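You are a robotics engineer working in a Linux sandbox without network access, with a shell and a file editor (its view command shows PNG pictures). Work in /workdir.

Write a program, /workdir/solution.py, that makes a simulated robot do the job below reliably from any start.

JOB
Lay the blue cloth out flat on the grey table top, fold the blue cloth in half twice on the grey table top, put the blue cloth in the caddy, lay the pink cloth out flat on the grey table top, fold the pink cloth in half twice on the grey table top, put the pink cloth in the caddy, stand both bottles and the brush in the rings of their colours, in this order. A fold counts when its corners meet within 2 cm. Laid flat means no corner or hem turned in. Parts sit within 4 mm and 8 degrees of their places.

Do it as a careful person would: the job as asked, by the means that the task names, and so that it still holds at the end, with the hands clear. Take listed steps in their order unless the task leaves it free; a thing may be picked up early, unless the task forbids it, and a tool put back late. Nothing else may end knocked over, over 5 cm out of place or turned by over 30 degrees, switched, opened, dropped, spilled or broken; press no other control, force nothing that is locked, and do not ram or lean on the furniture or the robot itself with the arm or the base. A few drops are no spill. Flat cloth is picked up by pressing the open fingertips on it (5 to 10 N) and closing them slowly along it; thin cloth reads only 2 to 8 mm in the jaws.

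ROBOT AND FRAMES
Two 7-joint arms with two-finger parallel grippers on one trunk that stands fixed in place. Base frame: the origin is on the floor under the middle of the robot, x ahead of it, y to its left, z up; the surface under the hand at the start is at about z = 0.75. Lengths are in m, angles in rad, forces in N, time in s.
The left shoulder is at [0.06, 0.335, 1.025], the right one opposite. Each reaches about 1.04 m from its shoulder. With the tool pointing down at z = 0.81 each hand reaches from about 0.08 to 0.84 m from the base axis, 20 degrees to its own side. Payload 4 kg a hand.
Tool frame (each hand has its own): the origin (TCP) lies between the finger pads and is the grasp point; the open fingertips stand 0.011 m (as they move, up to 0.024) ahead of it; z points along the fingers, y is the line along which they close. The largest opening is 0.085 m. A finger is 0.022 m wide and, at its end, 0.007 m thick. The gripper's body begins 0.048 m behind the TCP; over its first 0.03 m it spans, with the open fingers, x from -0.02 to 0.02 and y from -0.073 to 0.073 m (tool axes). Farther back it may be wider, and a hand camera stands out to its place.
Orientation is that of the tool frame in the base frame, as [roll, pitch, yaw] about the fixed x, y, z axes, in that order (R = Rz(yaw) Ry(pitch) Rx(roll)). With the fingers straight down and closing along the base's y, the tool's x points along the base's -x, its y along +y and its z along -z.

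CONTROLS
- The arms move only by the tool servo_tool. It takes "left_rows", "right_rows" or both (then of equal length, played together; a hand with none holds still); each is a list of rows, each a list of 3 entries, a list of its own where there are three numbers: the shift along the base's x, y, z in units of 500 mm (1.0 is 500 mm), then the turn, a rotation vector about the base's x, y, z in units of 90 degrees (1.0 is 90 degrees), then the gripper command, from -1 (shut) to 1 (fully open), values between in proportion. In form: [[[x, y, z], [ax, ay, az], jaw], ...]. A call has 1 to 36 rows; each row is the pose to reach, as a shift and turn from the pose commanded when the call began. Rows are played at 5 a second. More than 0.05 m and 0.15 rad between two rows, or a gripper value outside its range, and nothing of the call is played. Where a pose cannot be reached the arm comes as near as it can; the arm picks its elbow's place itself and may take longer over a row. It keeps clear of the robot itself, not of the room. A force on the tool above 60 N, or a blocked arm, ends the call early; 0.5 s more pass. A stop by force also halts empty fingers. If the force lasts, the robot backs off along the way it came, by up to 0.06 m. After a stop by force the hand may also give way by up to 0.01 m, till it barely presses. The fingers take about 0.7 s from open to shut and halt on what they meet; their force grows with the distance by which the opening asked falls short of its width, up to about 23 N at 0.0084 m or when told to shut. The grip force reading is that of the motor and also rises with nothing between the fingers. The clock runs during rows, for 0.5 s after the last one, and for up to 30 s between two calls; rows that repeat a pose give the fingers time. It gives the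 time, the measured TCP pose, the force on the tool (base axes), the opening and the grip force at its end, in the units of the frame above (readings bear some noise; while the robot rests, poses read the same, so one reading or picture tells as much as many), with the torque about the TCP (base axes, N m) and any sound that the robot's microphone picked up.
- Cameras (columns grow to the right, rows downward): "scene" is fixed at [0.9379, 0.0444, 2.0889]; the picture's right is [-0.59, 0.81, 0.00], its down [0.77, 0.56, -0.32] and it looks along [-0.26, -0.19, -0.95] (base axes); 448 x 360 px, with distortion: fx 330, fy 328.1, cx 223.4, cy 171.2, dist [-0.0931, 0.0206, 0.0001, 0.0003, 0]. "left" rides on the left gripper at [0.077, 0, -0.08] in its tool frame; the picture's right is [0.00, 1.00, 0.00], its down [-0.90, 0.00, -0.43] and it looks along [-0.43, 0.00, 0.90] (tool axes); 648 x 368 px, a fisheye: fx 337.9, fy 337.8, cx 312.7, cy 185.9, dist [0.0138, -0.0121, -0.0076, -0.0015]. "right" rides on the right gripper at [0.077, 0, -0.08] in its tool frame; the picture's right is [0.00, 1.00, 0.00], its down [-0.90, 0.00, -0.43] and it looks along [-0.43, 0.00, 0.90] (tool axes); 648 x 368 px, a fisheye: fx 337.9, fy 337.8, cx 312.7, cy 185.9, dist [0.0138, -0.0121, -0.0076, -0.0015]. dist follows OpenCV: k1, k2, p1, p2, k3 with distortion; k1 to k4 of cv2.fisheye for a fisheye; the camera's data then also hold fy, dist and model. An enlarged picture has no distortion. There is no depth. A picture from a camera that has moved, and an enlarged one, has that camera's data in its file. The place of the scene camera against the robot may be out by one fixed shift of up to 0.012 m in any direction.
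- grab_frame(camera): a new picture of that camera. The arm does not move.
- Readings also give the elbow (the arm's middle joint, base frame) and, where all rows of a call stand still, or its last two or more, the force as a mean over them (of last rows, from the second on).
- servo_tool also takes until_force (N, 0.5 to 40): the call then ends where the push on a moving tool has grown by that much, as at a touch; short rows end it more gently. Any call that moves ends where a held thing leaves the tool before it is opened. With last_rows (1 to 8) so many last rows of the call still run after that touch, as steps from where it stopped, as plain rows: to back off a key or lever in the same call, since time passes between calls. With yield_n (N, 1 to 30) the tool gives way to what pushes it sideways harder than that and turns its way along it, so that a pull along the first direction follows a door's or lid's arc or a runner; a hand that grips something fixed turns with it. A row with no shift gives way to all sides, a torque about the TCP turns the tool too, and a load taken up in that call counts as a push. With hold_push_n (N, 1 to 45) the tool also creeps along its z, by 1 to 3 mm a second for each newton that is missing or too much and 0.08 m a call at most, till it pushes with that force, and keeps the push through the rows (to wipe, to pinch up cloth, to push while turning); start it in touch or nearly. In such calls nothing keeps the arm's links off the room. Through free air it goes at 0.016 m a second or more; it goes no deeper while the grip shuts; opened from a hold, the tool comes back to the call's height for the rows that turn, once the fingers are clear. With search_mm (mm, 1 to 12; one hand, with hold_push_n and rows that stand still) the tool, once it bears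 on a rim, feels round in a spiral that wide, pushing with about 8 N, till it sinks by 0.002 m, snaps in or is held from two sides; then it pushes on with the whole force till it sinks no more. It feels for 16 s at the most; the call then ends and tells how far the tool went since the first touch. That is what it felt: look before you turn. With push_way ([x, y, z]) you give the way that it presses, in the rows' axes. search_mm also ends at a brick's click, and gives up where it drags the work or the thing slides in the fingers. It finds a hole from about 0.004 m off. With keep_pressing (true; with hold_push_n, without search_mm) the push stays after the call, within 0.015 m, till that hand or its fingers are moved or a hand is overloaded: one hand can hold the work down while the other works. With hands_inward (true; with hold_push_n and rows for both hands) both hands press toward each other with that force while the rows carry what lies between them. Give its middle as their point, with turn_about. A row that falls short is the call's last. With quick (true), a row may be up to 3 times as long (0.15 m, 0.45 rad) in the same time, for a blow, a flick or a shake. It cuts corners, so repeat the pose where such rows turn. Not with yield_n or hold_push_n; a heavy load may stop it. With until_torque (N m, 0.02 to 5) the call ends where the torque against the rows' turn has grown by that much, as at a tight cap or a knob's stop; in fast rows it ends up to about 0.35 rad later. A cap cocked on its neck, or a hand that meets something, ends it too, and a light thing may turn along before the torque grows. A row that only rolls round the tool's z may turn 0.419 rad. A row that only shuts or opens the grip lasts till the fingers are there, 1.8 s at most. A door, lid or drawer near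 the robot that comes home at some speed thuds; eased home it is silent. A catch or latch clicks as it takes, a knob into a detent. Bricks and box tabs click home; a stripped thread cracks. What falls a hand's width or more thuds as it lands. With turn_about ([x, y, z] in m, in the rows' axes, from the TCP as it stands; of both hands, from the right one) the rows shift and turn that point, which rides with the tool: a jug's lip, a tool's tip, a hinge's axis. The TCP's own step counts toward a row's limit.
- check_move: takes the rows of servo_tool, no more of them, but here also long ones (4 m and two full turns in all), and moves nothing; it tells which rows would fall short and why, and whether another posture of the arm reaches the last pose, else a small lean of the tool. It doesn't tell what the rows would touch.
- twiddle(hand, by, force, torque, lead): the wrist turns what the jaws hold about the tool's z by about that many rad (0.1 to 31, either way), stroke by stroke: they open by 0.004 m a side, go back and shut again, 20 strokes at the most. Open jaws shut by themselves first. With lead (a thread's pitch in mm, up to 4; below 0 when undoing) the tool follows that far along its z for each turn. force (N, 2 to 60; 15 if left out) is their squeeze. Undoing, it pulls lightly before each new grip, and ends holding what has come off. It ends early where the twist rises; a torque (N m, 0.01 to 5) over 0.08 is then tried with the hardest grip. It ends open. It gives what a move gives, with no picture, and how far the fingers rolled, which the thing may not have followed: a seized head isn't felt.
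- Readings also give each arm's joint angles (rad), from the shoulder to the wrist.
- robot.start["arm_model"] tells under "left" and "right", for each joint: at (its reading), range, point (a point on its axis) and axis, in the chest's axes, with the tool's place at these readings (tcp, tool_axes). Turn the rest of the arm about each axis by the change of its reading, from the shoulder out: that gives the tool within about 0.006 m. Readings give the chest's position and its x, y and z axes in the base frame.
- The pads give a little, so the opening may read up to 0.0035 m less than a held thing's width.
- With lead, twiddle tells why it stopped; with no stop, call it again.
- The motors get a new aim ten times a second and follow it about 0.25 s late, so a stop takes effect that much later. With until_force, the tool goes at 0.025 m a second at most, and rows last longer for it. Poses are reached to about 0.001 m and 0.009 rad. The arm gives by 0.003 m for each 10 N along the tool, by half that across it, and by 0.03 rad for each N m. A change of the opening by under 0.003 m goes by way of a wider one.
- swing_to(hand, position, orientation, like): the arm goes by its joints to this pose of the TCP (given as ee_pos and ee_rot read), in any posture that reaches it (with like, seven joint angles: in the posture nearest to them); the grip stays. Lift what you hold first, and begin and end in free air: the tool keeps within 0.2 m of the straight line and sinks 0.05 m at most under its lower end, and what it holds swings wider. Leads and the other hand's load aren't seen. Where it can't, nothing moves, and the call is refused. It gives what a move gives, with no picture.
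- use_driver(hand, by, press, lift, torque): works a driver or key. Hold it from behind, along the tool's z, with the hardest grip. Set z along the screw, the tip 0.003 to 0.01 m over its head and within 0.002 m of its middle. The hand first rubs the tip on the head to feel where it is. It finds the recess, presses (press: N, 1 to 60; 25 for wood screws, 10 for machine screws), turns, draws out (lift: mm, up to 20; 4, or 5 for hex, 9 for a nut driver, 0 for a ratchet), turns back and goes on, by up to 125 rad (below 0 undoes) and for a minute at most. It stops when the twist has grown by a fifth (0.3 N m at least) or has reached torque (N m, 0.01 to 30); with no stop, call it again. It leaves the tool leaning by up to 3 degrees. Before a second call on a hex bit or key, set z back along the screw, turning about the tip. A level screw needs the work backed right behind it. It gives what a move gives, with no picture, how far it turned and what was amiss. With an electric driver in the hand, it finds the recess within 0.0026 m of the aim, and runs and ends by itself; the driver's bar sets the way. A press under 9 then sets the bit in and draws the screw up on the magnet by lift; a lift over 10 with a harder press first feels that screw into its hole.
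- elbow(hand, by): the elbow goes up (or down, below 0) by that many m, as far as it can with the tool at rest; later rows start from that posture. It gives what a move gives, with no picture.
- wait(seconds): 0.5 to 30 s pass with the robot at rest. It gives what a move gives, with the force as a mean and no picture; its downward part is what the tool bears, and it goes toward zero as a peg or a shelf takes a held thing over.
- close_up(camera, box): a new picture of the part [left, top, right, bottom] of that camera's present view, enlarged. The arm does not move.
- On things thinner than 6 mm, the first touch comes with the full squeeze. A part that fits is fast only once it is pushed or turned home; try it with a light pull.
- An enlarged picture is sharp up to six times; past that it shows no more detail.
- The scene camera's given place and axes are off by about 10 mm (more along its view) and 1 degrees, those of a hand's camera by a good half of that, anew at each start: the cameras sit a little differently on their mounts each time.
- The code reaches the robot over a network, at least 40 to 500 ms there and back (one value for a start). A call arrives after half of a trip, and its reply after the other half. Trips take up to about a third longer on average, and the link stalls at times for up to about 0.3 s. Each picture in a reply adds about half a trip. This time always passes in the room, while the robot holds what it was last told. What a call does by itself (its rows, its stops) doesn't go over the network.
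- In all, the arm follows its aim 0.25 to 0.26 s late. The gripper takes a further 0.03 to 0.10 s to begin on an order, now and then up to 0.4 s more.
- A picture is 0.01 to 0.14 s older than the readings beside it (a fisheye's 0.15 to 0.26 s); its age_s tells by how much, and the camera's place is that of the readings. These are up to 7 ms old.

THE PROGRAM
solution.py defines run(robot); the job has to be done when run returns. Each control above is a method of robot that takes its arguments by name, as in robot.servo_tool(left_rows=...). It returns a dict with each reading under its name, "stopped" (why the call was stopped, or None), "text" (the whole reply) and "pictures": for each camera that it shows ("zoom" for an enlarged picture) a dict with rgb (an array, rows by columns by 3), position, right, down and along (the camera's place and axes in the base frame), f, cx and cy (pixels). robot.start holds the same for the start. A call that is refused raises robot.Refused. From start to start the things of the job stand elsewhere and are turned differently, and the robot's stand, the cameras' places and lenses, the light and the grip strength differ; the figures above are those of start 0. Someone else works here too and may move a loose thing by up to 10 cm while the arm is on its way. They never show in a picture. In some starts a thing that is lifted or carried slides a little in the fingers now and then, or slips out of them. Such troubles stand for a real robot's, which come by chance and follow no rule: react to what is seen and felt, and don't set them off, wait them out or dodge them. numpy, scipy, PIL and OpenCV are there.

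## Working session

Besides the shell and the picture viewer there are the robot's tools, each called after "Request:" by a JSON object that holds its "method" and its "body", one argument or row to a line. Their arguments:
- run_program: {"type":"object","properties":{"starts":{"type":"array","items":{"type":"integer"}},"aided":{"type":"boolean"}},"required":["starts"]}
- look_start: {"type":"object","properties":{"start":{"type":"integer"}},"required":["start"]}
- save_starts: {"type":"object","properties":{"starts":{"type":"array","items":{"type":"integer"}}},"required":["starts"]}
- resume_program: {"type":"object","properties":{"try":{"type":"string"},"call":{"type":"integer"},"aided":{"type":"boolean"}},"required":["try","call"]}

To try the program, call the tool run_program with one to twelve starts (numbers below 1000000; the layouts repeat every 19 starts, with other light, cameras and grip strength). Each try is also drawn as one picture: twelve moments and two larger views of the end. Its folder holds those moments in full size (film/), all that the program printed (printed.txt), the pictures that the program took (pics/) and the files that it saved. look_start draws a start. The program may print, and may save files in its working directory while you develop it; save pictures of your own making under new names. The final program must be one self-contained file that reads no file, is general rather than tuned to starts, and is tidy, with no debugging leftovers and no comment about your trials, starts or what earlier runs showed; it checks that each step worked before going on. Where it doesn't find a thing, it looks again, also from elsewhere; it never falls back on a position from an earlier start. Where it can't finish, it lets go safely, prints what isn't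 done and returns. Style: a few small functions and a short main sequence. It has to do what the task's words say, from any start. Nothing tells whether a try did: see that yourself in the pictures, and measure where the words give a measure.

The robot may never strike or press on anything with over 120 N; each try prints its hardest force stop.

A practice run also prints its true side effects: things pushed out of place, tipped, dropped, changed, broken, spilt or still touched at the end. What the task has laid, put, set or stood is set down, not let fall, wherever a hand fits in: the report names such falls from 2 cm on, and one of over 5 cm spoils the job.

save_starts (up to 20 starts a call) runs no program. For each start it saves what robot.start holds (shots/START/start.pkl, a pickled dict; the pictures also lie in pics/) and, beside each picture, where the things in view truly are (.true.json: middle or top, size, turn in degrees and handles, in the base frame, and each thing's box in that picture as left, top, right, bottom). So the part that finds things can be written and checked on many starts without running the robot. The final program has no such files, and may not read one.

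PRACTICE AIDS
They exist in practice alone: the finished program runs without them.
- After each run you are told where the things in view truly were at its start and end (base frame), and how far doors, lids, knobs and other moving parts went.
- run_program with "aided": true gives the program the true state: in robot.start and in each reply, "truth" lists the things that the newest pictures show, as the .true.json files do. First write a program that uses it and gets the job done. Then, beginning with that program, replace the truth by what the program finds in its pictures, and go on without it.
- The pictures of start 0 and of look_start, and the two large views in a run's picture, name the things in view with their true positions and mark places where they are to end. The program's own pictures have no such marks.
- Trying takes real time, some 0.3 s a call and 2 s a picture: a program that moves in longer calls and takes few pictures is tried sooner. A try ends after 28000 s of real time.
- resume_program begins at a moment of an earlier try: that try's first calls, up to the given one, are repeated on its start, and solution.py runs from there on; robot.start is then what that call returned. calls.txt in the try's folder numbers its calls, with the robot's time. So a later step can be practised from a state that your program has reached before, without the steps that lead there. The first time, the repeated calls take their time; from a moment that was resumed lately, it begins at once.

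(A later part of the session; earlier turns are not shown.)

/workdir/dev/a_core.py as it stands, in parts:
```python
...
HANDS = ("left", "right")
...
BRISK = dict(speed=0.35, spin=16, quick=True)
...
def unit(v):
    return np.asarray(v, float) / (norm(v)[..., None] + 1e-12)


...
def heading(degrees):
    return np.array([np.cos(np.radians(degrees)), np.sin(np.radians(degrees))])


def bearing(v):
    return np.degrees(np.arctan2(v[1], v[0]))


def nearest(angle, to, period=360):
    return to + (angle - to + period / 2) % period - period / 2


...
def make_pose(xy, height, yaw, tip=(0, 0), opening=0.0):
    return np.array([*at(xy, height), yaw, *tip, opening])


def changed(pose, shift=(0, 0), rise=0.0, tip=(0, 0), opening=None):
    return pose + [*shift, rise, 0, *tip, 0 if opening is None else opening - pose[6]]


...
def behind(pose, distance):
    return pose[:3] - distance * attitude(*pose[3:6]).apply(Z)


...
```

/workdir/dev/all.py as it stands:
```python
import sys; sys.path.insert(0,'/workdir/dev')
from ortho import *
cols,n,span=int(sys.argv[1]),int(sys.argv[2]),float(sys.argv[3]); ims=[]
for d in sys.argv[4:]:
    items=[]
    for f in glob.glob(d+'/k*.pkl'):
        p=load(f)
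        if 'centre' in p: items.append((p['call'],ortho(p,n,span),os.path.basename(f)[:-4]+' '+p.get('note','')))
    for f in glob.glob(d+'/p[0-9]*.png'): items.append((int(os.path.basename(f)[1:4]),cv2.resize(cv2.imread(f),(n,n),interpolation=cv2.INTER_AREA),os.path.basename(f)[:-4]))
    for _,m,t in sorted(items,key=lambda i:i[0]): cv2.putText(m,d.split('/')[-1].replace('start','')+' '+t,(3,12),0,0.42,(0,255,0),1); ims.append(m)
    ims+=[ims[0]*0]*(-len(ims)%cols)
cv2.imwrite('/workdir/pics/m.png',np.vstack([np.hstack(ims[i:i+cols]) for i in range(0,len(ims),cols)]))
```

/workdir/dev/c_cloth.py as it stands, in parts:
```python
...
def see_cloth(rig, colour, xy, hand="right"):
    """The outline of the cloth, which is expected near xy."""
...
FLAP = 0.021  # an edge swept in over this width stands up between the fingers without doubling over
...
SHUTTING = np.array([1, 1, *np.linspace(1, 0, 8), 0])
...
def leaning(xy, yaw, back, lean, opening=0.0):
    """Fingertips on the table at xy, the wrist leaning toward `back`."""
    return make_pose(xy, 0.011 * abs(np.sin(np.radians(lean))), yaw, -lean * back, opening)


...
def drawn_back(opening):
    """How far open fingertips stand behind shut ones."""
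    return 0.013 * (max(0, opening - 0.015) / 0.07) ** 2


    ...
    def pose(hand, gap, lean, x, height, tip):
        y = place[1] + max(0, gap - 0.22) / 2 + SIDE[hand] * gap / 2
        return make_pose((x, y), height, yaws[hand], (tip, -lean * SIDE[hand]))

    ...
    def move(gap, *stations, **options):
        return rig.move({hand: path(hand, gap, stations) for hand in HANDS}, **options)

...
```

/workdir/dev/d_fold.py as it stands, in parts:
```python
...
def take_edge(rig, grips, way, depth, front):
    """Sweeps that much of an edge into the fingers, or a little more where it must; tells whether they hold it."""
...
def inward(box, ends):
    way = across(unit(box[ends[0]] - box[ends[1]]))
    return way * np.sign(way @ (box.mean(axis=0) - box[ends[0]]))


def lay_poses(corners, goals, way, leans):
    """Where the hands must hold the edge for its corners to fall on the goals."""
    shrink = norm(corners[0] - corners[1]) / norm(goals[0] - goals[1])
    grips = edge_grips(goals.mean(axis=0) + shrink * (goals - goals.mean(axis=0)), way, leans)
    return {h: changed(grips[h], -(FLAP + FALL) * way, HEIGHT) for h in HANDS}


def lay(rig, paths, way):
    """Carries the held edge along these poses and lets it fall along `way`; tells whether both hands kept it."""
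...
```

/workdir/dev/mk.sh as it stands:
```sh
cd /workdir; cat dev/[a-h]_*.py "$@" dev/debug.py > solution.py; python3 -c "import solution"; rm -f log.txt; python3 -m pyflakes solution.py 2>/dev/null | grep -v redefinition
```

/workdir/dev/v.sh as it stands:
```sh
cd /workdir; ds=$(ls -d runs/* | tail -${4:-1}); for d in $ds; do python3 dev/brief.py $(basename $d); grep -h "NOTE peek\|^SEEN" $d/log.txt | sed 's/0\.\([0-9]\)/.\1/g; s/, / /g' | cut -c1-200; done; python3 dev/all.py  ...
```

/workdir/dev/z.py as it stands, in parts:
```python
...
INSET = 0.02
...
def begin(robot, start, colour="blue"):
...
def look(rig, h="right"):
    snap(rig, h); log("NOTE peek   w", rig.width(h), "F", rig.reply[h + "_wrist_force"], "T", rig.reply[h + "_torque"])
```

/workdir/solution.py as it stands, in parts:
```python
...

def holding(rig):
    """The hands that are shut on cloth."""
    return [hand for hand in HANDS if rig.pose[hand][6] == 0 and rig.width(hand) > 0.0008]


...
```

Request:
{"method": "resume_program", "body": {
  "try": "050_start6",
  "call": 90,
  "aided": true
}}

```text
start 6: the program ran to its end; ended at 190 s after 7 calls; force stops 0; side effects: none; picture: runs/057_start6/film.png
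truly, at the start (base frame, m): blue cloth middle [0.502, 0.325, 0.768], its own corners [[0.487, 0.328, 0.75], [0.522, 0.232, 0.751], [0.475, 0.324, 0.786], [0.547, 0.396, 0.751]], 26% lying open; grey table top top [0.8, 0.0, 0.75], turned 90.0 degrees; caddy top [0.622, -0.265, 0.754], turned -90.0 degrees; pink cloth middle [0.726, 0.273, 0.767], its own corners [[0.648, 0.304, 0.751], [0.676, 0.23, 0.751], [0.846, 0.251, 0.751], [0.802, 0.329, 0.754]], 27% lying open; spray bottle middle [0.45, -0.465, 0.81], turned -89.0 degrees; polish bottle middle [0.63, -0.496, 0.795], turned 54.0 degrees; dusting brush middle [0.521, -0.492, 0.798], turned -50.0 degrees; panel caddy middle [0.622, -0.288, 0.77], turned -90.0 degrees
truly, at the end (base frame, m): blue cloth middle [0.563, 0.049, 0.752], its own corners [[0.672, 0.19, 0.763], [0.426, 0.168, 0.751], [0.447, -0.089, 0.751], [0.695, -0.072, 0.751]], 94% lying open; grey table top top [0.8, 0.0, 0.75], turned 90.0 degrees; caddy top [0.622, -0.265, 0.754], turned -90.0 degrees; pink cloth middle [0.731, 0.456, 0.766], its own corners [[0.675, 0.405, 0.754], [0.749, 0.386, 0.751], [0.807, 0.444, 0.751], [0.774, 0.505, 0.751]], 22% lying open; spray bottle middle [0.45, -0.465, 0.81], turned -89.0 degrees; polish bottle middle [0.63, -0.496, 0.795], turned 54.0 degrees; dusting brush middle [0.521, -0.492, 0.798], turned -50.0 degrees; panel caddy middle [0.622, -0.288, 0.77], turned -90.0 degrees
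```

```bash
cd /workdir; sh dev/v.sh 5 320
```

```text
057_start6 (front 0.39543821389290806) (CRASH TypeError: holding() missing 2 required positional arguments: 'height' and 'yaw)Traceback (most recent call last):
  File "/workdir/dev/all.py", line 11, in <module>
    ims+=[ims[0]*0]*(-len(ims)%cols)
          ~~~^^^
IndexError: list index out of range
```

View /workdir/pics/m.png

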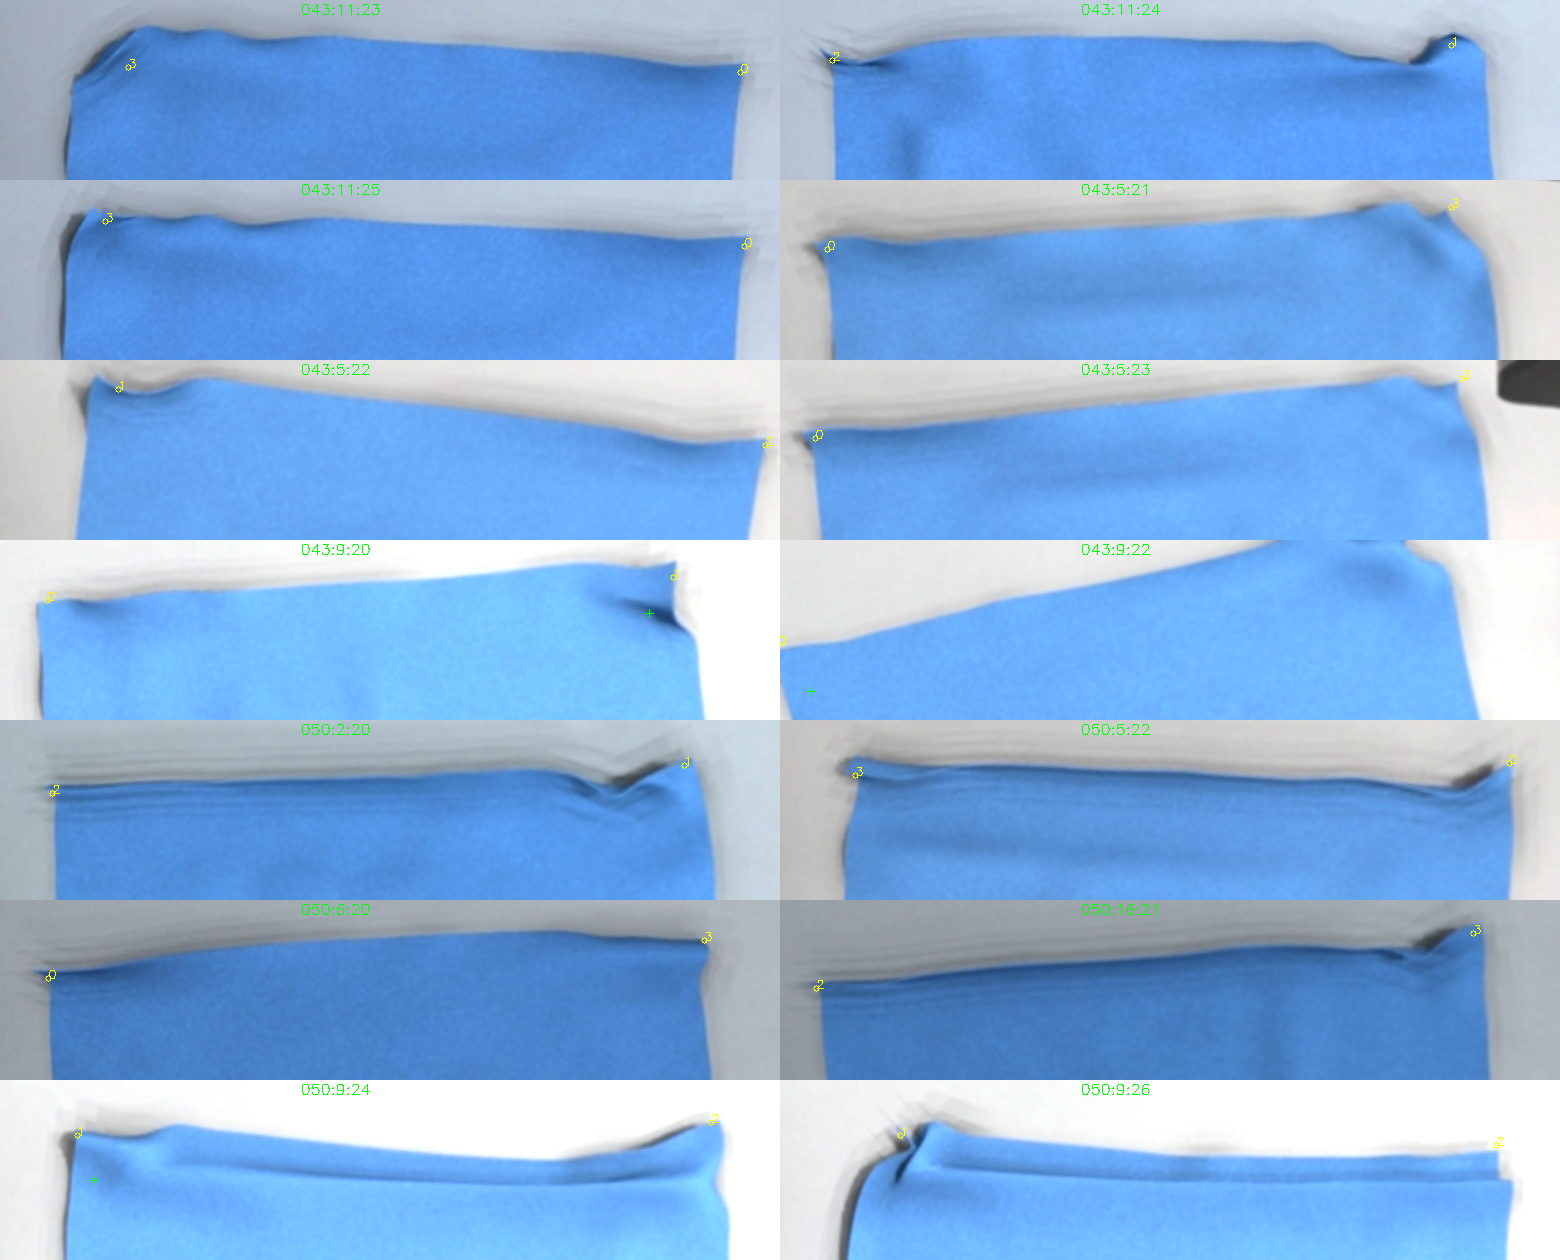

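```bash
cd /workdir; grep "SEEN k020" runs/050_start6/log.txt | cut -c1-250; grep "   #" runs/057_start6/log.txt | cut -c1-150; sed -i 's/holding(rig)/holders(rig)/g' dev/c_cloth.py dev/d_fold.py; cat dev/[a-h]_*.py | grep "^def " | cut -d'(' -f1 | sort | uniq -d
```

```text
SEEN k020 #90 t=172 blue cover 1.00 [[263, 259, 261, 262], [3, 8, 5, 4], 7] [[0.682, 0.183, 0.763], [0.432, 0.172, 0.751], [0.443, -0.093, 0.751], [0.697, -0.078, 0.751]] 0.97 0.763
   #1 t=176 w3 travel right 0.361 -0.064 0.772 -270 0 0 0.000 miss 1 w 0.0 F [-0.1, 0.4, 0.4] q 1.4 0.8 1.1 2.0 -1.0 0.9 -1.4 elb -0.02  
   #2 t=181 w7 feel_front right 0.431 -0.064 0.742 -270 0 0 0.000 miss 42 w 0.0 F [-0.5, -0.8, 0.4] q 1.3 0.9 1.0 2.0 -1.0 0.9 -1.3 elb -0.01 NOTOK in
   #3 t=182 w8 feel_front right 0.378 -0.065 0.782 -270 0 -0 0.000 miss 1 w 0.0 F [0.2, -0.2, -1.4] q 1.4 0.8 1.1 2.0 -0.9 0.9 -1.4 elb -0.02  
   #4 t=184 w9 travel left 0.435 0.153 0.780 273 0 -2 0.033 miss 1 w 0.0335 F [-0.5, 0.4, 0.4] q 0.8 0.6 0.6 2.0 -0.6 0.7 -1.4 elb 0.14  
   #4 t=184 w9 travel right 0.445 -0.069 0.780 -267 -0 2 0.033 miss 2 w 0.0331 F [0.5, -0.4, -1.0] q 1.2 0.9 1.0 1.8 -0.9 1.0 -1.3 elb -0.03  
   #5 t=186 w11 gather left 0.435 0.153 0.752 273 0 -2 0.033 miss 1 w 0.0335 F [0.3, 0.1, -0.3] q 0.8 0.7 0.6 2.0 -0.7 0.6 -1.4 elb 0.14  
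   #5 t=186 w11 gather right 0.445 -0.069 0.752 -267 -0 2 0.033 miss 0 w 0.0331 F [0.0, 0.4, 0.9] q 1.2 0.9 1.0 1.8 -1.0 0.9 -1.3 elb -0.02  
   #6 t=188 w17 gather left 0.451 0.154 0.752 273 0 -2 0.000 miss 2 w 0.0 F [-1.8, -0.1, 10.5] q 0.8 0.7 0.6 1.9 -0.7 0.6 -1.4 elb 0.14  
   #6 t=188 w17 gather right 0.461 -0.068 0.752 -267 -0 2 0.000 miss 2 w 0.0 F [-1.9, 0.5, 9.0] q 1.1 0.9 1.0 1.8 -1.0 1.0 -1.3 elb -0.02  
   #7 t=190 w19 gather left 0.451 0.154 0.772 273 0 -2 0.000 miss 9 w 0.0 F [0.3, 0.5, -0.6] q 0.8 0.7 0.6 1.9 -0.7 0.7 -1.4 elb 0.14 NOTOK in row 2 (
   #7 t=190 w19 gather right 0.461 -0.068 0.772 -267 -0 2 0.000 miss 10 w 0.0 F [0.3, 0.2, -0.1] q 1.1 0.9 1.0 1.8 -1.0 1.0 -1.3 elb -0.03 NOTOK in ro
```

```bash
cd /workdir; cp dev/x.py dev/old/x_t1.py; cat > dev/x.py <<'E'
def run(robot):
    rig, caddy, place, colour = begin(robot, 6)
    box = np.array([[0.4406, -0.0935], [0.5677, -0.0926], [0.5639, 0.1782], [0.4328, 0.1724]])
    way, along = inward(box, (2, 3)), unit(box[2] - box[3])
    far = leaning(box[2] - INSET * along, nearest(bearing(-along), -180), along, 0)
    take_edge(rig, {"right": far}, way, FLAP, 0)
    rig.move({"right": [changed(rig.pose["right"], 0.002 * way, 0.012, 35 * way)]}, speed=0.05)
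    T, O = 50, 0.025
    def spade(s, depth, opening, rise=0):
        return make_pose(box[3] + s * along + (depth + opening / 2 * heading(T)[0]) * way, 0.007 + opening / 2 * heading(T)[1] + rise, nearest(bearing(along), 0), T * way, opening)
    rig.move({"left": [spade(0.06, -0.06, O, 0.08)]}, **BRISK)
    rig.move({"left": [spade(0.06, -0.02, O)]}, speed=0.1); look(rig, "left")
    rig.move({"left": [spade(0.06, 0.024, O)]}, speed=0.05); look(rig, "left")
    rig.move({"left": [spade(INSET, FLAP, O)]}, speed=0.03); look(rig, "left")
    rig.move({"left": [spade(INSET, FLAP, o) for o in (0.017, 0.008, 0, 0)] + [spade(INSET, FLAP, 0, 0.02)]}, speed=0.05); look(rig, "left")
E
sh dev/mk.sh dev/z.py dev/x.py
```

```text
(no output)
```

Request:
{"method": "resume_program", "body": {
  "try": "050_start6",
  "call": 109,
  "aided": true
}}

```text
start 6: the program ran to its end; ended at 231 s after 14 calls; force stops 0; side effects: blue cloth is still touched; picture: runs/058_start6/film.png
truly, at the start (base frame, m): blue cloth middle [0.502, 0.325, 0.768], its own corners [[0.487, 0.328, 0.75], [0.522, 0.232, 0.751], [0.475, 0.324, 0.786], [0.547, 0.396, 0.751]], 26% lying open; grey table top top [0.8, 0.0, 0.75], turned 90.0 degrees; caddy top [0.622, -0.265, 0.754], turned -90.0 degrees; pink cloth middle [0.726, 0.273, 0.767], its own corners [[0.648, 0.304, 0.751], [0.676, 0.23, 0.751], [0.846, 0.251, 0.751], [0.802, 0.329, 0.754]], 27% lying open; spray bottle middle [0.45, -0.465, 0.81], turned -89.0 degrees; polish bottle middle [0.63, -0.496, 0.795], turned 54.0 degrees; dusting brush middle [0.521, -0.492, 0.798], turned -50.0 degrees; panel caddy middle [0.622, -0.288, 0.77], turned -90.0 degrees
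truly, at the end (base frame, m): blue cloth middle [0.502, 0.046, 0.756], its own corners [[0.441, 0.171, 0.792], [0.442, 0.178, 0.751], [0.444, -0.089, 0.751], [0.452, -0.083, 0.765]], 48% lying open; grey table top top [0.8, 0.0, 0.75], turned 90.0 degrees; caddy top [0.622, -0.265, 0.754], turned -90.0 degrees; pink cloth middle [0.731, 0.456, 0.766], its own corners [[0.675, 0.405, 0.754], [0.749, 0.386, 0.751], [0.807, 0.444, 0.751], [0.774, 0.505, 0.751]], 22% lying open; spray bottle middle [0.45, -0.465, 0.81], turned -89.0 degrees; polish bottle middle [0.63, -0.496, 0.795], turned 54.0 degrees; dusting brush middle [0.521, -0.492, 0.798], turned -50.0 degrees; panel caddy middle [0.622, -0.288, 0.77], turned -90.0 degrees
```

```bash
cd /workdir; rm pics/m.png; sh dev/v.sh 4 400; grep "   #" $(ls -d runs/* | tail -1)/log.txt | cut -c1-170
```

```text
058_start6 w1.3 !#5 run r m73  !#6 run l m327 
NOTE peek #7 [[[.447 .179 .751] [.445 .178 .751] [.444 -.089 .751] [.452 -.083 .764]]] [.493 .187 .767]
NOTE peek   w .025 F [-.3 -.2 .1] T [.02 .03 .01]
NOTE peek #9 [[[.454 .176 .751] [.452 .175 .751] [.444 -.089 .751] [.452 -.083 .764]]] [.496 .145 .767]
NOTE peek   w .0252 F [.6 4.5 -.9] T [-.41 .01 .01]
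NOTE peek #11 [[[.439 .168 .774] [.442 .177 .751] [.444 -.089 .751] [.452 -.083 .764]]] [.453 .142 .767]
NOTE peek   w .0252 F [.0 .2 -.3] T [.03 .02 -.04]
NOTE peek #13 [[[.441 .171 .792] [.442 .178 .751] [.444 -.089 .751] [.452 -.083 .765]]] [.454 .153 .776]
NOTE peek   w .0017 F [.1 .0 -.2] T [-.02 .0 -.03]
   #1 t=212 w2 travel right 0.544 0.173 0.780 -177 0 0 0.033 miss 4 w 0.0334 F [1.2, -0.2, 0.5] q 0.8 1.2 0.0 0.6 0.0 1.4 -0.8 elb -0.05  
   #2 t=214 w4 gather right 0.544 0.173 0.751 -177 0 0 0.033 miss 3 w 0.0334 F [-0.5, 0.2, 0.7] q 0.8 1.2 0.0 0.6 0.0 1.3 -0.8 elb -0.05  
   #3 t=216 w13 gather right 0.545 0.156 0.755 -177 0 0 0.000 miss 5 w 0.0013 F [-0.8, 0.0, 9.8] q 0.8 1.2 -0.0 0.7 0.0 1.2 -0.7 elb -0.05  
   #4 t=217 w16 gather right 0.545 0.156 0.775 -177 0 0 0.000 miss 11 w 0.0013 F [0.0, 0.1, 0.3] q 0.8 1.2 -0.0 0.7 0.0 1.3 -0.7 elb -0.06  
   #5 t=218 w18 run right 0.544 0.154 0.776 -177 2 -35 0.000 miss 73 w 0.0013 F [0.1, -0.3, 0.1] q 0.8 1.2 0.0 0.6 0.0 1.4 -0.8 elb -0.05 NOTOK 
   #6 t=220 w21 run left 0.490 0.227 0.847 3 2 -50 0.025 miss 327 w 0.074 F [0.1, -0.3, -0.2] q 0.3 0.4 0.4 1.5 -0.2 1.3 -0.6 elb 0.29 NOTOK 
   #7 t=225 w32 run left 0.492 0.187 0.767 3 2 -50 0.025 miss 1 w 0.025 F [-0.3, -0.2, 0.1] q 0.0 1.0 0.4 1.9 -1.3 1.3 -1.8 elb 0.33  
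   #9 t=226 w37 run left 0.494 0.143 0.767 3 2 -50 0.025 miss 3 w 0.0252 F [0.6, 4.5, -0.9] q 0.1 0.9 0.4 1.9 -1.4 1.2 -1.9 elb 0.31  
   #11 t=229 w43 run left 0.454 0.144 0.767 3 2 -50 0.025 miss 2 w 0.0252 F [0.0, 0.2, -0.3] q 0.1 0.9 0.4 2.1 -1.4 1.2 -1.7 elb 0.31  
   #13 t=231 w49 run left 0.454 0.152 0.777 3 2 -50 0.000 miss 1 w 0.0017 F [0.1, 0.0, -0.2] q 0.1 0.9 0.4 2.1 -1.4 1.2 -1.8 elb 0.31  
```

View /workdir/pics/m.png

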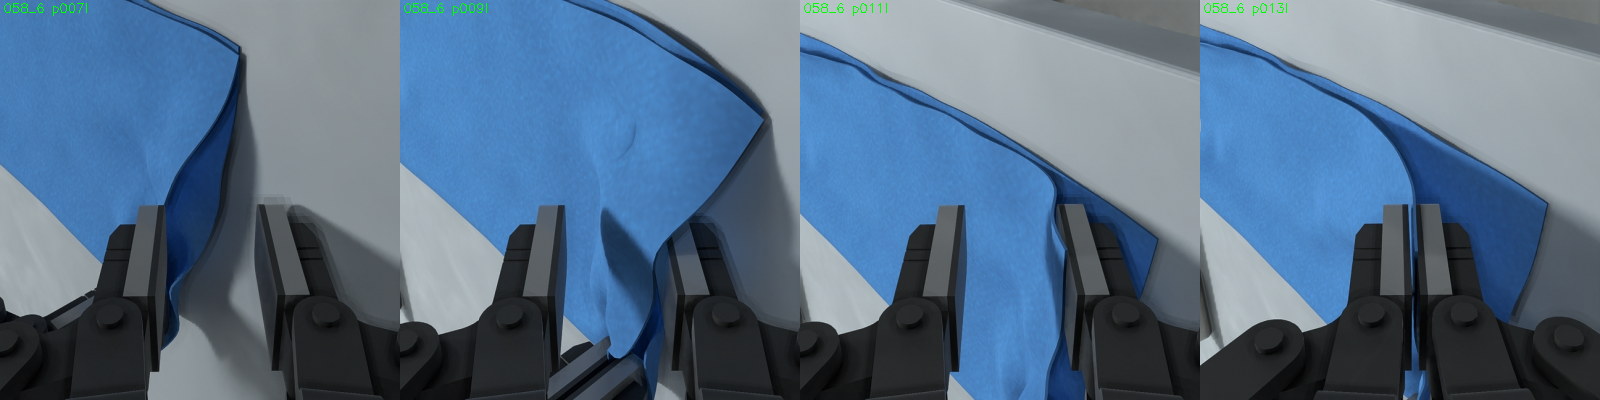

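```bash
cd /workdir; cat > dev/x.py <<'E'
def run(robot):
    rig, caddy, place, colour = begin(robot, 6)
    box = np.array([[0.4406, -0.0935], [0.5677, -0.0926], [0.5639, 0.1782], [0.4328, 0.1724]])
    way, along = inward(box, (1, 0)), unit(box[1] - box[0])
    far = leaning(box[1] - 0.015 * along, nearest(bearing(-along), 180), along, 12)
    take_edge(rig, {"left": far}, way, FLAP, 0)
    rig.move({"left": [changed(rig.pose["left"], 0.005 * way, 0.015, -8 * along)]}, speed=0.05)
    T, O, L = 32, 0.025, 8
    def spade(s, depth, opening, rise=0):
        return make_pose(box[0] + s * along + (depth + opening / 2 * heading(T)[0]) * way, 0.002 + (0.007 + opening / 2) * heading(T)[1] + rise, nearest(bearing(along), 0), T * way + L * along, opening)
    rig.move({"right": [spade(0.075, -0.02, O, 0.08)]}, **BRISK)
    rig.move({"right": [spade(0.075, -0.012, O)]}, speed=0.1); look(rig)
    rig.move({"right": [spade(0.075, 0.026, O)]}, speed=0.05); look(rig)
    rig.move({"right": [spade(INSET, FLAP, O)], "left": [changed(rig.pose["left"], -0.005 * way, -0.02)]}, speed=0.03); look(rig)
    rig.move({"right": [spade(INSET, FLAP, o) for o in (0.017, 0.008, 0, 0)] + [spade(INSET, FLAP, 0, 0.02)]}, speed=0.05); look(rig)
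E
sh dev/mk.sh dev/z.py dev/x.py
```

```text
(no output)
```

Request:
{"method": "resume_program", "body": {
  "try": "050_start6",
  "call": 109,
  "aided": true
}}

```text
start 6: the program ran to its end; ended at 234 s after 15 calls; force stops 0; side effects: blue cloth is still touched; picture: runs/059_start6/film.png
truly, at the start (base frame, m): blue cloth middle [0.502, 0.325, 0.768], its own corners [[0.487, 0.328, 0.75], [0.522, 0.232, 0.751], [0.475, 0.324, 0.786], [0.547, 0.396, 0.751]], 26% lying open; grey table top top [0.8, 0.0, 0.75], turned 90.0 degrees; caddy top [0.622, -0.265, 0.754], turned -90.0 degrees; pink cloth middle [0.726, 0.273, 0.767], its own corners [[0.648, 0.304, 0.751], [0.676, 0.23, 0.751], [0.846, 0.251, 0.751], [0.802, 0.329, 0.754]], 27% lying open; spray bottle middle [0.45, -0.465, 0.81], turned -89.0 degrees; polish bottle middle [0.63, -0.496, 0.795], turned 54.0 degrees; dusting brush middle [0.521, -0.492, 0.798], turned -50.0 degrees; panel caddy middle [0.622, -0.288, 0.77], turned -90.0 degrees
truly, at the end (base frame, m): blue cloth middle [0.5, 0.038, 0.756], its own corners [[0.439, 0.166, 0.752], [0.437, 0.167, 0.751], [0.44, -0.085, 0.794], [0.459, -0.059, 0.804]], 49% lying open; grey table top top [0.8, 0.0, 0.75], turned 90.0 degrees; caddy top [0.622, -0.265, 0.754], turned -90.0 degrees; pink cloth middle [0.731, 0.456, 0.766], its own corners [[0.675, 0.405, 0.754], [0.749, 0.386, 0.751], [0.807, 0.444, 0.751], [0.774, 0.505, 0.751]], 22% lying open; spray bottle middle [0.45, -0.465, 0.81], turned -89.0 degrees; polish bottle middle [0.63, -0.496, 0.795], turned 54.0 degrees; dusting brush middle [0.521, -0.492, 0.798], turned -50.0 degrees; panel caddy middle [0.622, -0.288, 0.77], turned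 -90.0 degrees
```

```bash
cd /workdir; rm pics/m.png; sh dev/v.sh 4 400; grep "   #" $(ls -d runs/* | tail -1)/log.txt | cut -c1-170
```

```text
059_start6 Sr w1.7
NOTE peek #8 [[[.44 .168 .752] [.439 .169 .751] [.444 -.098 .751] [.459 -.092 .773]]] [.516 -.094 .765]
NOTE peek   w .0251 F [.4 .6 7.2] T [-.49 .12 .05]
NOTE peek #10 [[[.44 .168 .752] [.439 .169 .751] [.446 -.097 .751] [.487 -.077 .783]]] [.515 -.058 .76]
NOTE peek   w .0258 F [-.3 -2.3 5.6] T [-.13 .06 .03]
NOTE peek #12 [[[.44 .168 .752] [.439 .169 .751] [.438 -.083 .772] [.457 -.032 .791]]] [.46 -.061 .761]
NOTE peek   w .0258 F [-.1 -1.1 -.8] T [-.01 .03 .0]
NOTE peek #14 [[[.439 .166 .752] [.437 .167 .751] [.44 -.085 .794] [.459 -.059 .804]]] [.461 -.073 .776]
NOTE peek   w .0016 F [.0 -.1 -.2] T [.01 .01 .01]
   #1 t=212 w2 travel left 0.553 -0.088 0.782 180 -12 -0 0.033 miss 3 w 0.0335 F [1.4, 0.2, 1.6] q 0.7 1.2 0.3 0.6 -0.4 1.6 -0.5 elb 0.07  
   #1 t=212 w2 travel right 0.520 -0.264 1.010 -150 0 0 0.085 miss 1 w 0.0847 F [-0.9, -0.1, 0.8] q -0.5 0.6 -1.2 1.4 0.6 1.5 -0.1 elb -0.45  
   #3 t=217 w6 gather left 0.553 -0.088 0.753 180 -12 -0 0.033 miss 2 w 0.0335 F [0.9, 1.4, 0.8] q 0.7 1.2 0.3 0.6 -0.4 1.5 -0.5 elb 0.07  
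   #4 t=220 w13 gather left 0.553 -0.072 0.755 180 -12 -0 0.000 miss 4 w 0.0017 F [-0.3, -1.0, 8.1] q 0.7 1.2 0.3 0.7 -0.4 1.4 -0.5 elb 0.08  
   #5 t=222 w16 gather left 0.553 -0.072 0.775 180 -12 -0 0.000 miss 9 w 0.0017 F [-0.2, 0.2, -0.1] q 0.7 1.2 0.3 0.7 -0.4 1.5 -0.5 elb 0.08  
   #6 t=223 w20 run left 0.550 -0.066 0.781 180 -20 -0 0.000 miss 1 w 0.0017 F [0.0, 1.1, 0.3] q 0.6 1.3 0.3 0.3 -0.4 1.8 -0.6 elb 0.10  
   #7 t=225 w26 run right 0.516 -0.102 0.842 0 8 32 0.025 miss 1 w 0.0256 F [0.3, 0.4, -0.3] q -0.6 1.0 -1.2 1.9 0.8 0.6 2.2 elb -0.53  
   #8 t=227 w30 run right 0.516 -0.094 0.762 0 8 32 0.025 miss 3 w 0.0251 F [0.4, 0.6, 7.2] q -0.5 1.1 -1.0 1.9 1.0 0.4 2.2 elb -0.50  
   #10 t=229 w36 run right 0.515 -0.056 0.762 0 8 32 0.025 miss 3 w 0.0258 F [-0.3, -2.3, 5.6] q -0.4 1.1 -0.9 1.9 1.0 0.3 2.1 elb -0.47  
   #12 t=232 w46 run right 0.460 -0.062 0.762 0 8 32 0.025 miss 2 w 0.0258 F [-0.1, -1.1, -0.8] q -0.3 0.9 -0.8 2.1 1.0 0.1 1.9 elb -0.43  
   #12 t=232 w46 run left 0.550 -0.071 0.761 180 -20 -0 0.000 miss 1 w 0.0017 F [-0.2, -0.8, -0.5] q 0.6 1.4 0.3 0.3 -0.4 1.8 -0.6 elb 0.09  
   #14 t=234 w54 run right 0.460 -0.072 0.776 0 8 32 0.000 miss 1 w 0.0016 F [0.0, -0.1, -0.2] q -0.4 0.9 -0.9 2.1 1.0 0.1 2.0 elb -0.45  
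```

View /workdir/pics/m.png

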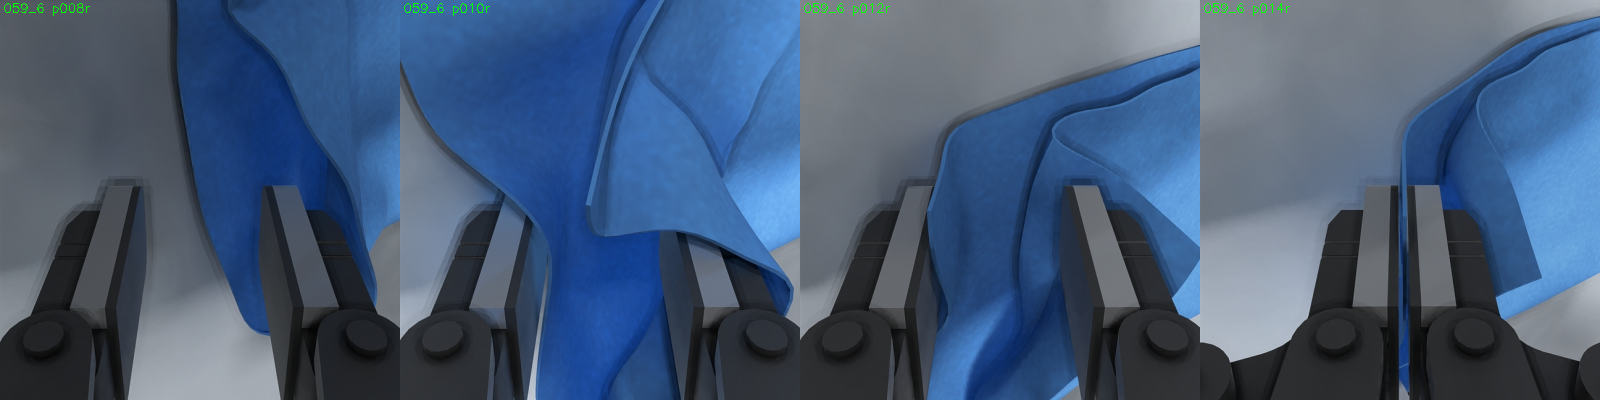

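```bash
cd /workdir; cat > dev/x.py <<'E'
def run(robot):
    rig, caddy, place, colour = begin(robot, 6)
    box = np.array([[0.4406, -0.0935], [0.5677, -0.0926], [0.5639, 0.1782], [0.4328, 0.1724]])
    way, along = inward(box, (1, 0)), unit(box[1] - box[0])
    far = leaning(box[1] - 0.015 * along, nearest(bearing(-along), 180), along, 12)
    take_edge(rig, {"left": far}, way, FLAP, 0)
    rig.move({"left": [changed(rig.pose["left"], 0.005 * way, 0.015, -5 * along)]}, speed=0.05)
    T, O, L = 35, 0.07, 8
    def spade(s, depth, opening, rise=0, T=T):
        p = make_pose(box[0] + s * along + (depth + opening / 2 * heading(T)[0]) * way, 0.002 + (0.007 + opening / 2) * heading(T)[1] + rise, nearest(bearing(along), 0), T * way + L * along, opening)
        p[:3] = behind(p, -drawn_back(opening))
        return p
    rig.move({"right": [spade(0.075, -0.015, O, 0.06)]}, **BRISK)
    rig.move({"right": [spade(0.075, -0.006, O)]}, speed=0.1); look(rig)
    rig.move({"right": [spade(0.075, 0.026, O)]}, speed=0.05); look(rig)
    rig.move({"right": [spade(INSET, FLAP, O)], "left": [changed(rig.pose["left"], -0.005 * way, -0.015)]}, speed=0.03); look(rig)
    rig.move({"right": [spade(INSET, FLAP, O * s, 0, T - 8 * (1 - s)) for s in SHUTTING[2:]] + [spade(INSET, FLAP, 0, 0.01, T - 8)]}, speed=0.1); look(rig)
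    onward = -inward(box, (2, 3))
    lays = lay_poses(box[[1, 0]], box[[2, 3]], onward, (12, 12)); lays["left"][:2] += 0.005 * along
    arc = ((0.2, 0.04), (0.5, 0.06), (0.8, 0.03), (1, 0))
    lay(rig, {h: [changed(rig.pose[h] + share * (lays[h] - rig.pose[h]), rise=rise) for share, rise in arc] for h in HANDS}, onward)
    see_cloth(rig, colour, [0.5, 0.11])
E
sh dev/mk.sh dev/z.py dev/x.py
```

```text
(no output)
```

Request:
{"method": "resume_program", "body": {
  "try": "050_start6",
  "call": 109,
  "aided": true
}}

```text
start 6: the program ran to its end; ended at 245 s after 22 calls; force stops 0; side effects: none; picture: runs/060_start6/film.png
truly, at the start (base frame, m): blue cloth middle [0.502, 0.325, 0.768], its own corners [[0.487, 0.328, 0.75], [0.522, 0.232, 0.751], [0.475, 0.324, 0.786], [0.547, 0.396, 0.751]], 26% lying open; grey table top top [0.8, 0.0, 0.75], turned 90.0 degrees; caddy top [0.622, -0.265, 0.754], turned -90.0 degrees; pink cloth middle [0.726, 0.273, 0.767], its own corners [[0.648, 0.304, 0.751], [0.676, 0.23, 0.751], [0.846, 0.251, 0.751], [0.802, 0.329, 0.754]], 27% lying open; spray bottle middle [0.45, -0.465, 0.81], turned -89.0 degrees; polish bottle middle [0.63, -0.496, 0.795], turned 54.0 degrees; dusting brush middle [0.521, -0.492, 0.798], turned -50.0 degrees; panel caddy middle [0.622, -0.288, 0.77], turned -90.0 degrees
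truly, at the end (base frame, m): blue cloth middle [0.497, 0.114, 0.754], its own corners [[0.43, 0.162, 0.751], [0.431, 0.164, 0.751], [0.433, 0.178, 0.764], [0.443, 0.187, 0.751]], 27% lying open; grey table top top [0.8, 0.0, 0.75], turned 90.0 degrees; caddy top [0.622, -0.265, 0.754], turned -90.0 degrees; pink cloth middle [0.731, 0.456, 0.766], its own corners [[0.675, 0.405, 0.754], [0.749, 0.386, 0.751], [0.807, 0.444, 0.751], [0.774, 0.505, 0.751]], 22% lying open; spray bottle middle [0.45, -0.465, 0.81], turned -89.0 degrees; polish bottle middle [0.63, -0.496, 0.795], turned 54.0 degrees; dusting brush middle [0.521, -0.492, 0.798], turned -50.0 degrees
```

```bash
cd /workdir; rm pics/m.png; sh dev/v.sh 4 400 0.25
```

```text
060_start6 Sr w1.7 
  blue t=245 #22:27{F2 28/28}
NOTE peek #8 [[[.44 .168 .752] [.439 .169 .751] [.445 -.098 .751] [.457 -.092 .772]]] [.516 -.066 .769]
NOTE peek   w .0703 F [.0 -.2 -.4] T [-.01 -.01 -.02]
NOTE peek #10 [[[.44 .168 .752] [.439 .169 .751] [.448 -.098 .751] [.457 -.092 .772]]] [.516 -.034 .769]
NOTE peek   w .0703 F [-.3 .9 .5] T [-.05 .01 -.01]
NOTE peek #12 [[[.44 .168 .752] [.439 .169 .751] [.438 -.083 .772] [.456 -.077 .785]]] [.46 -.039 .77]
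NOTE peek   w .0703 F [-.5 -.1 .9] T [-.03 -.02 -.02]
NOTE peek #14 [[[.432 .16 .751] [.433 .163 .751] [.439 -.087 .781] [.458 -.08 .79]]] [.46 -.073 .765]
NOTE peek   w .0111 F [.0 -.8 .2] T [-.03 .04 .0]
NOTE peek #16 [[[.431 .163 .751] [.432 .164 .751] [.432 .142 .79] [.451 .152 .796]]] [.456 .147 .772]
NOTE peek   w .011 F [1.1 .8 .4] T [.03 .03 .01]
NOTE peek #18 [[[.43 .162 .751] [.431 .164 .751] [.433 .178 .764] [.443 .187 .751]]] [.454 .196 .802]
NOTE peek   w .0505 F [-.3 .1 -.9] T [.02 .04 -.02]
SEEN k000 #22 t=245 blue cover .27 [[135 134 133 145] [1 3 5 10] 8] [[.43 .162 .751] [.431 .164 .751] [.433 .178 .764] [.443 .187 .751]] .27 .773
```

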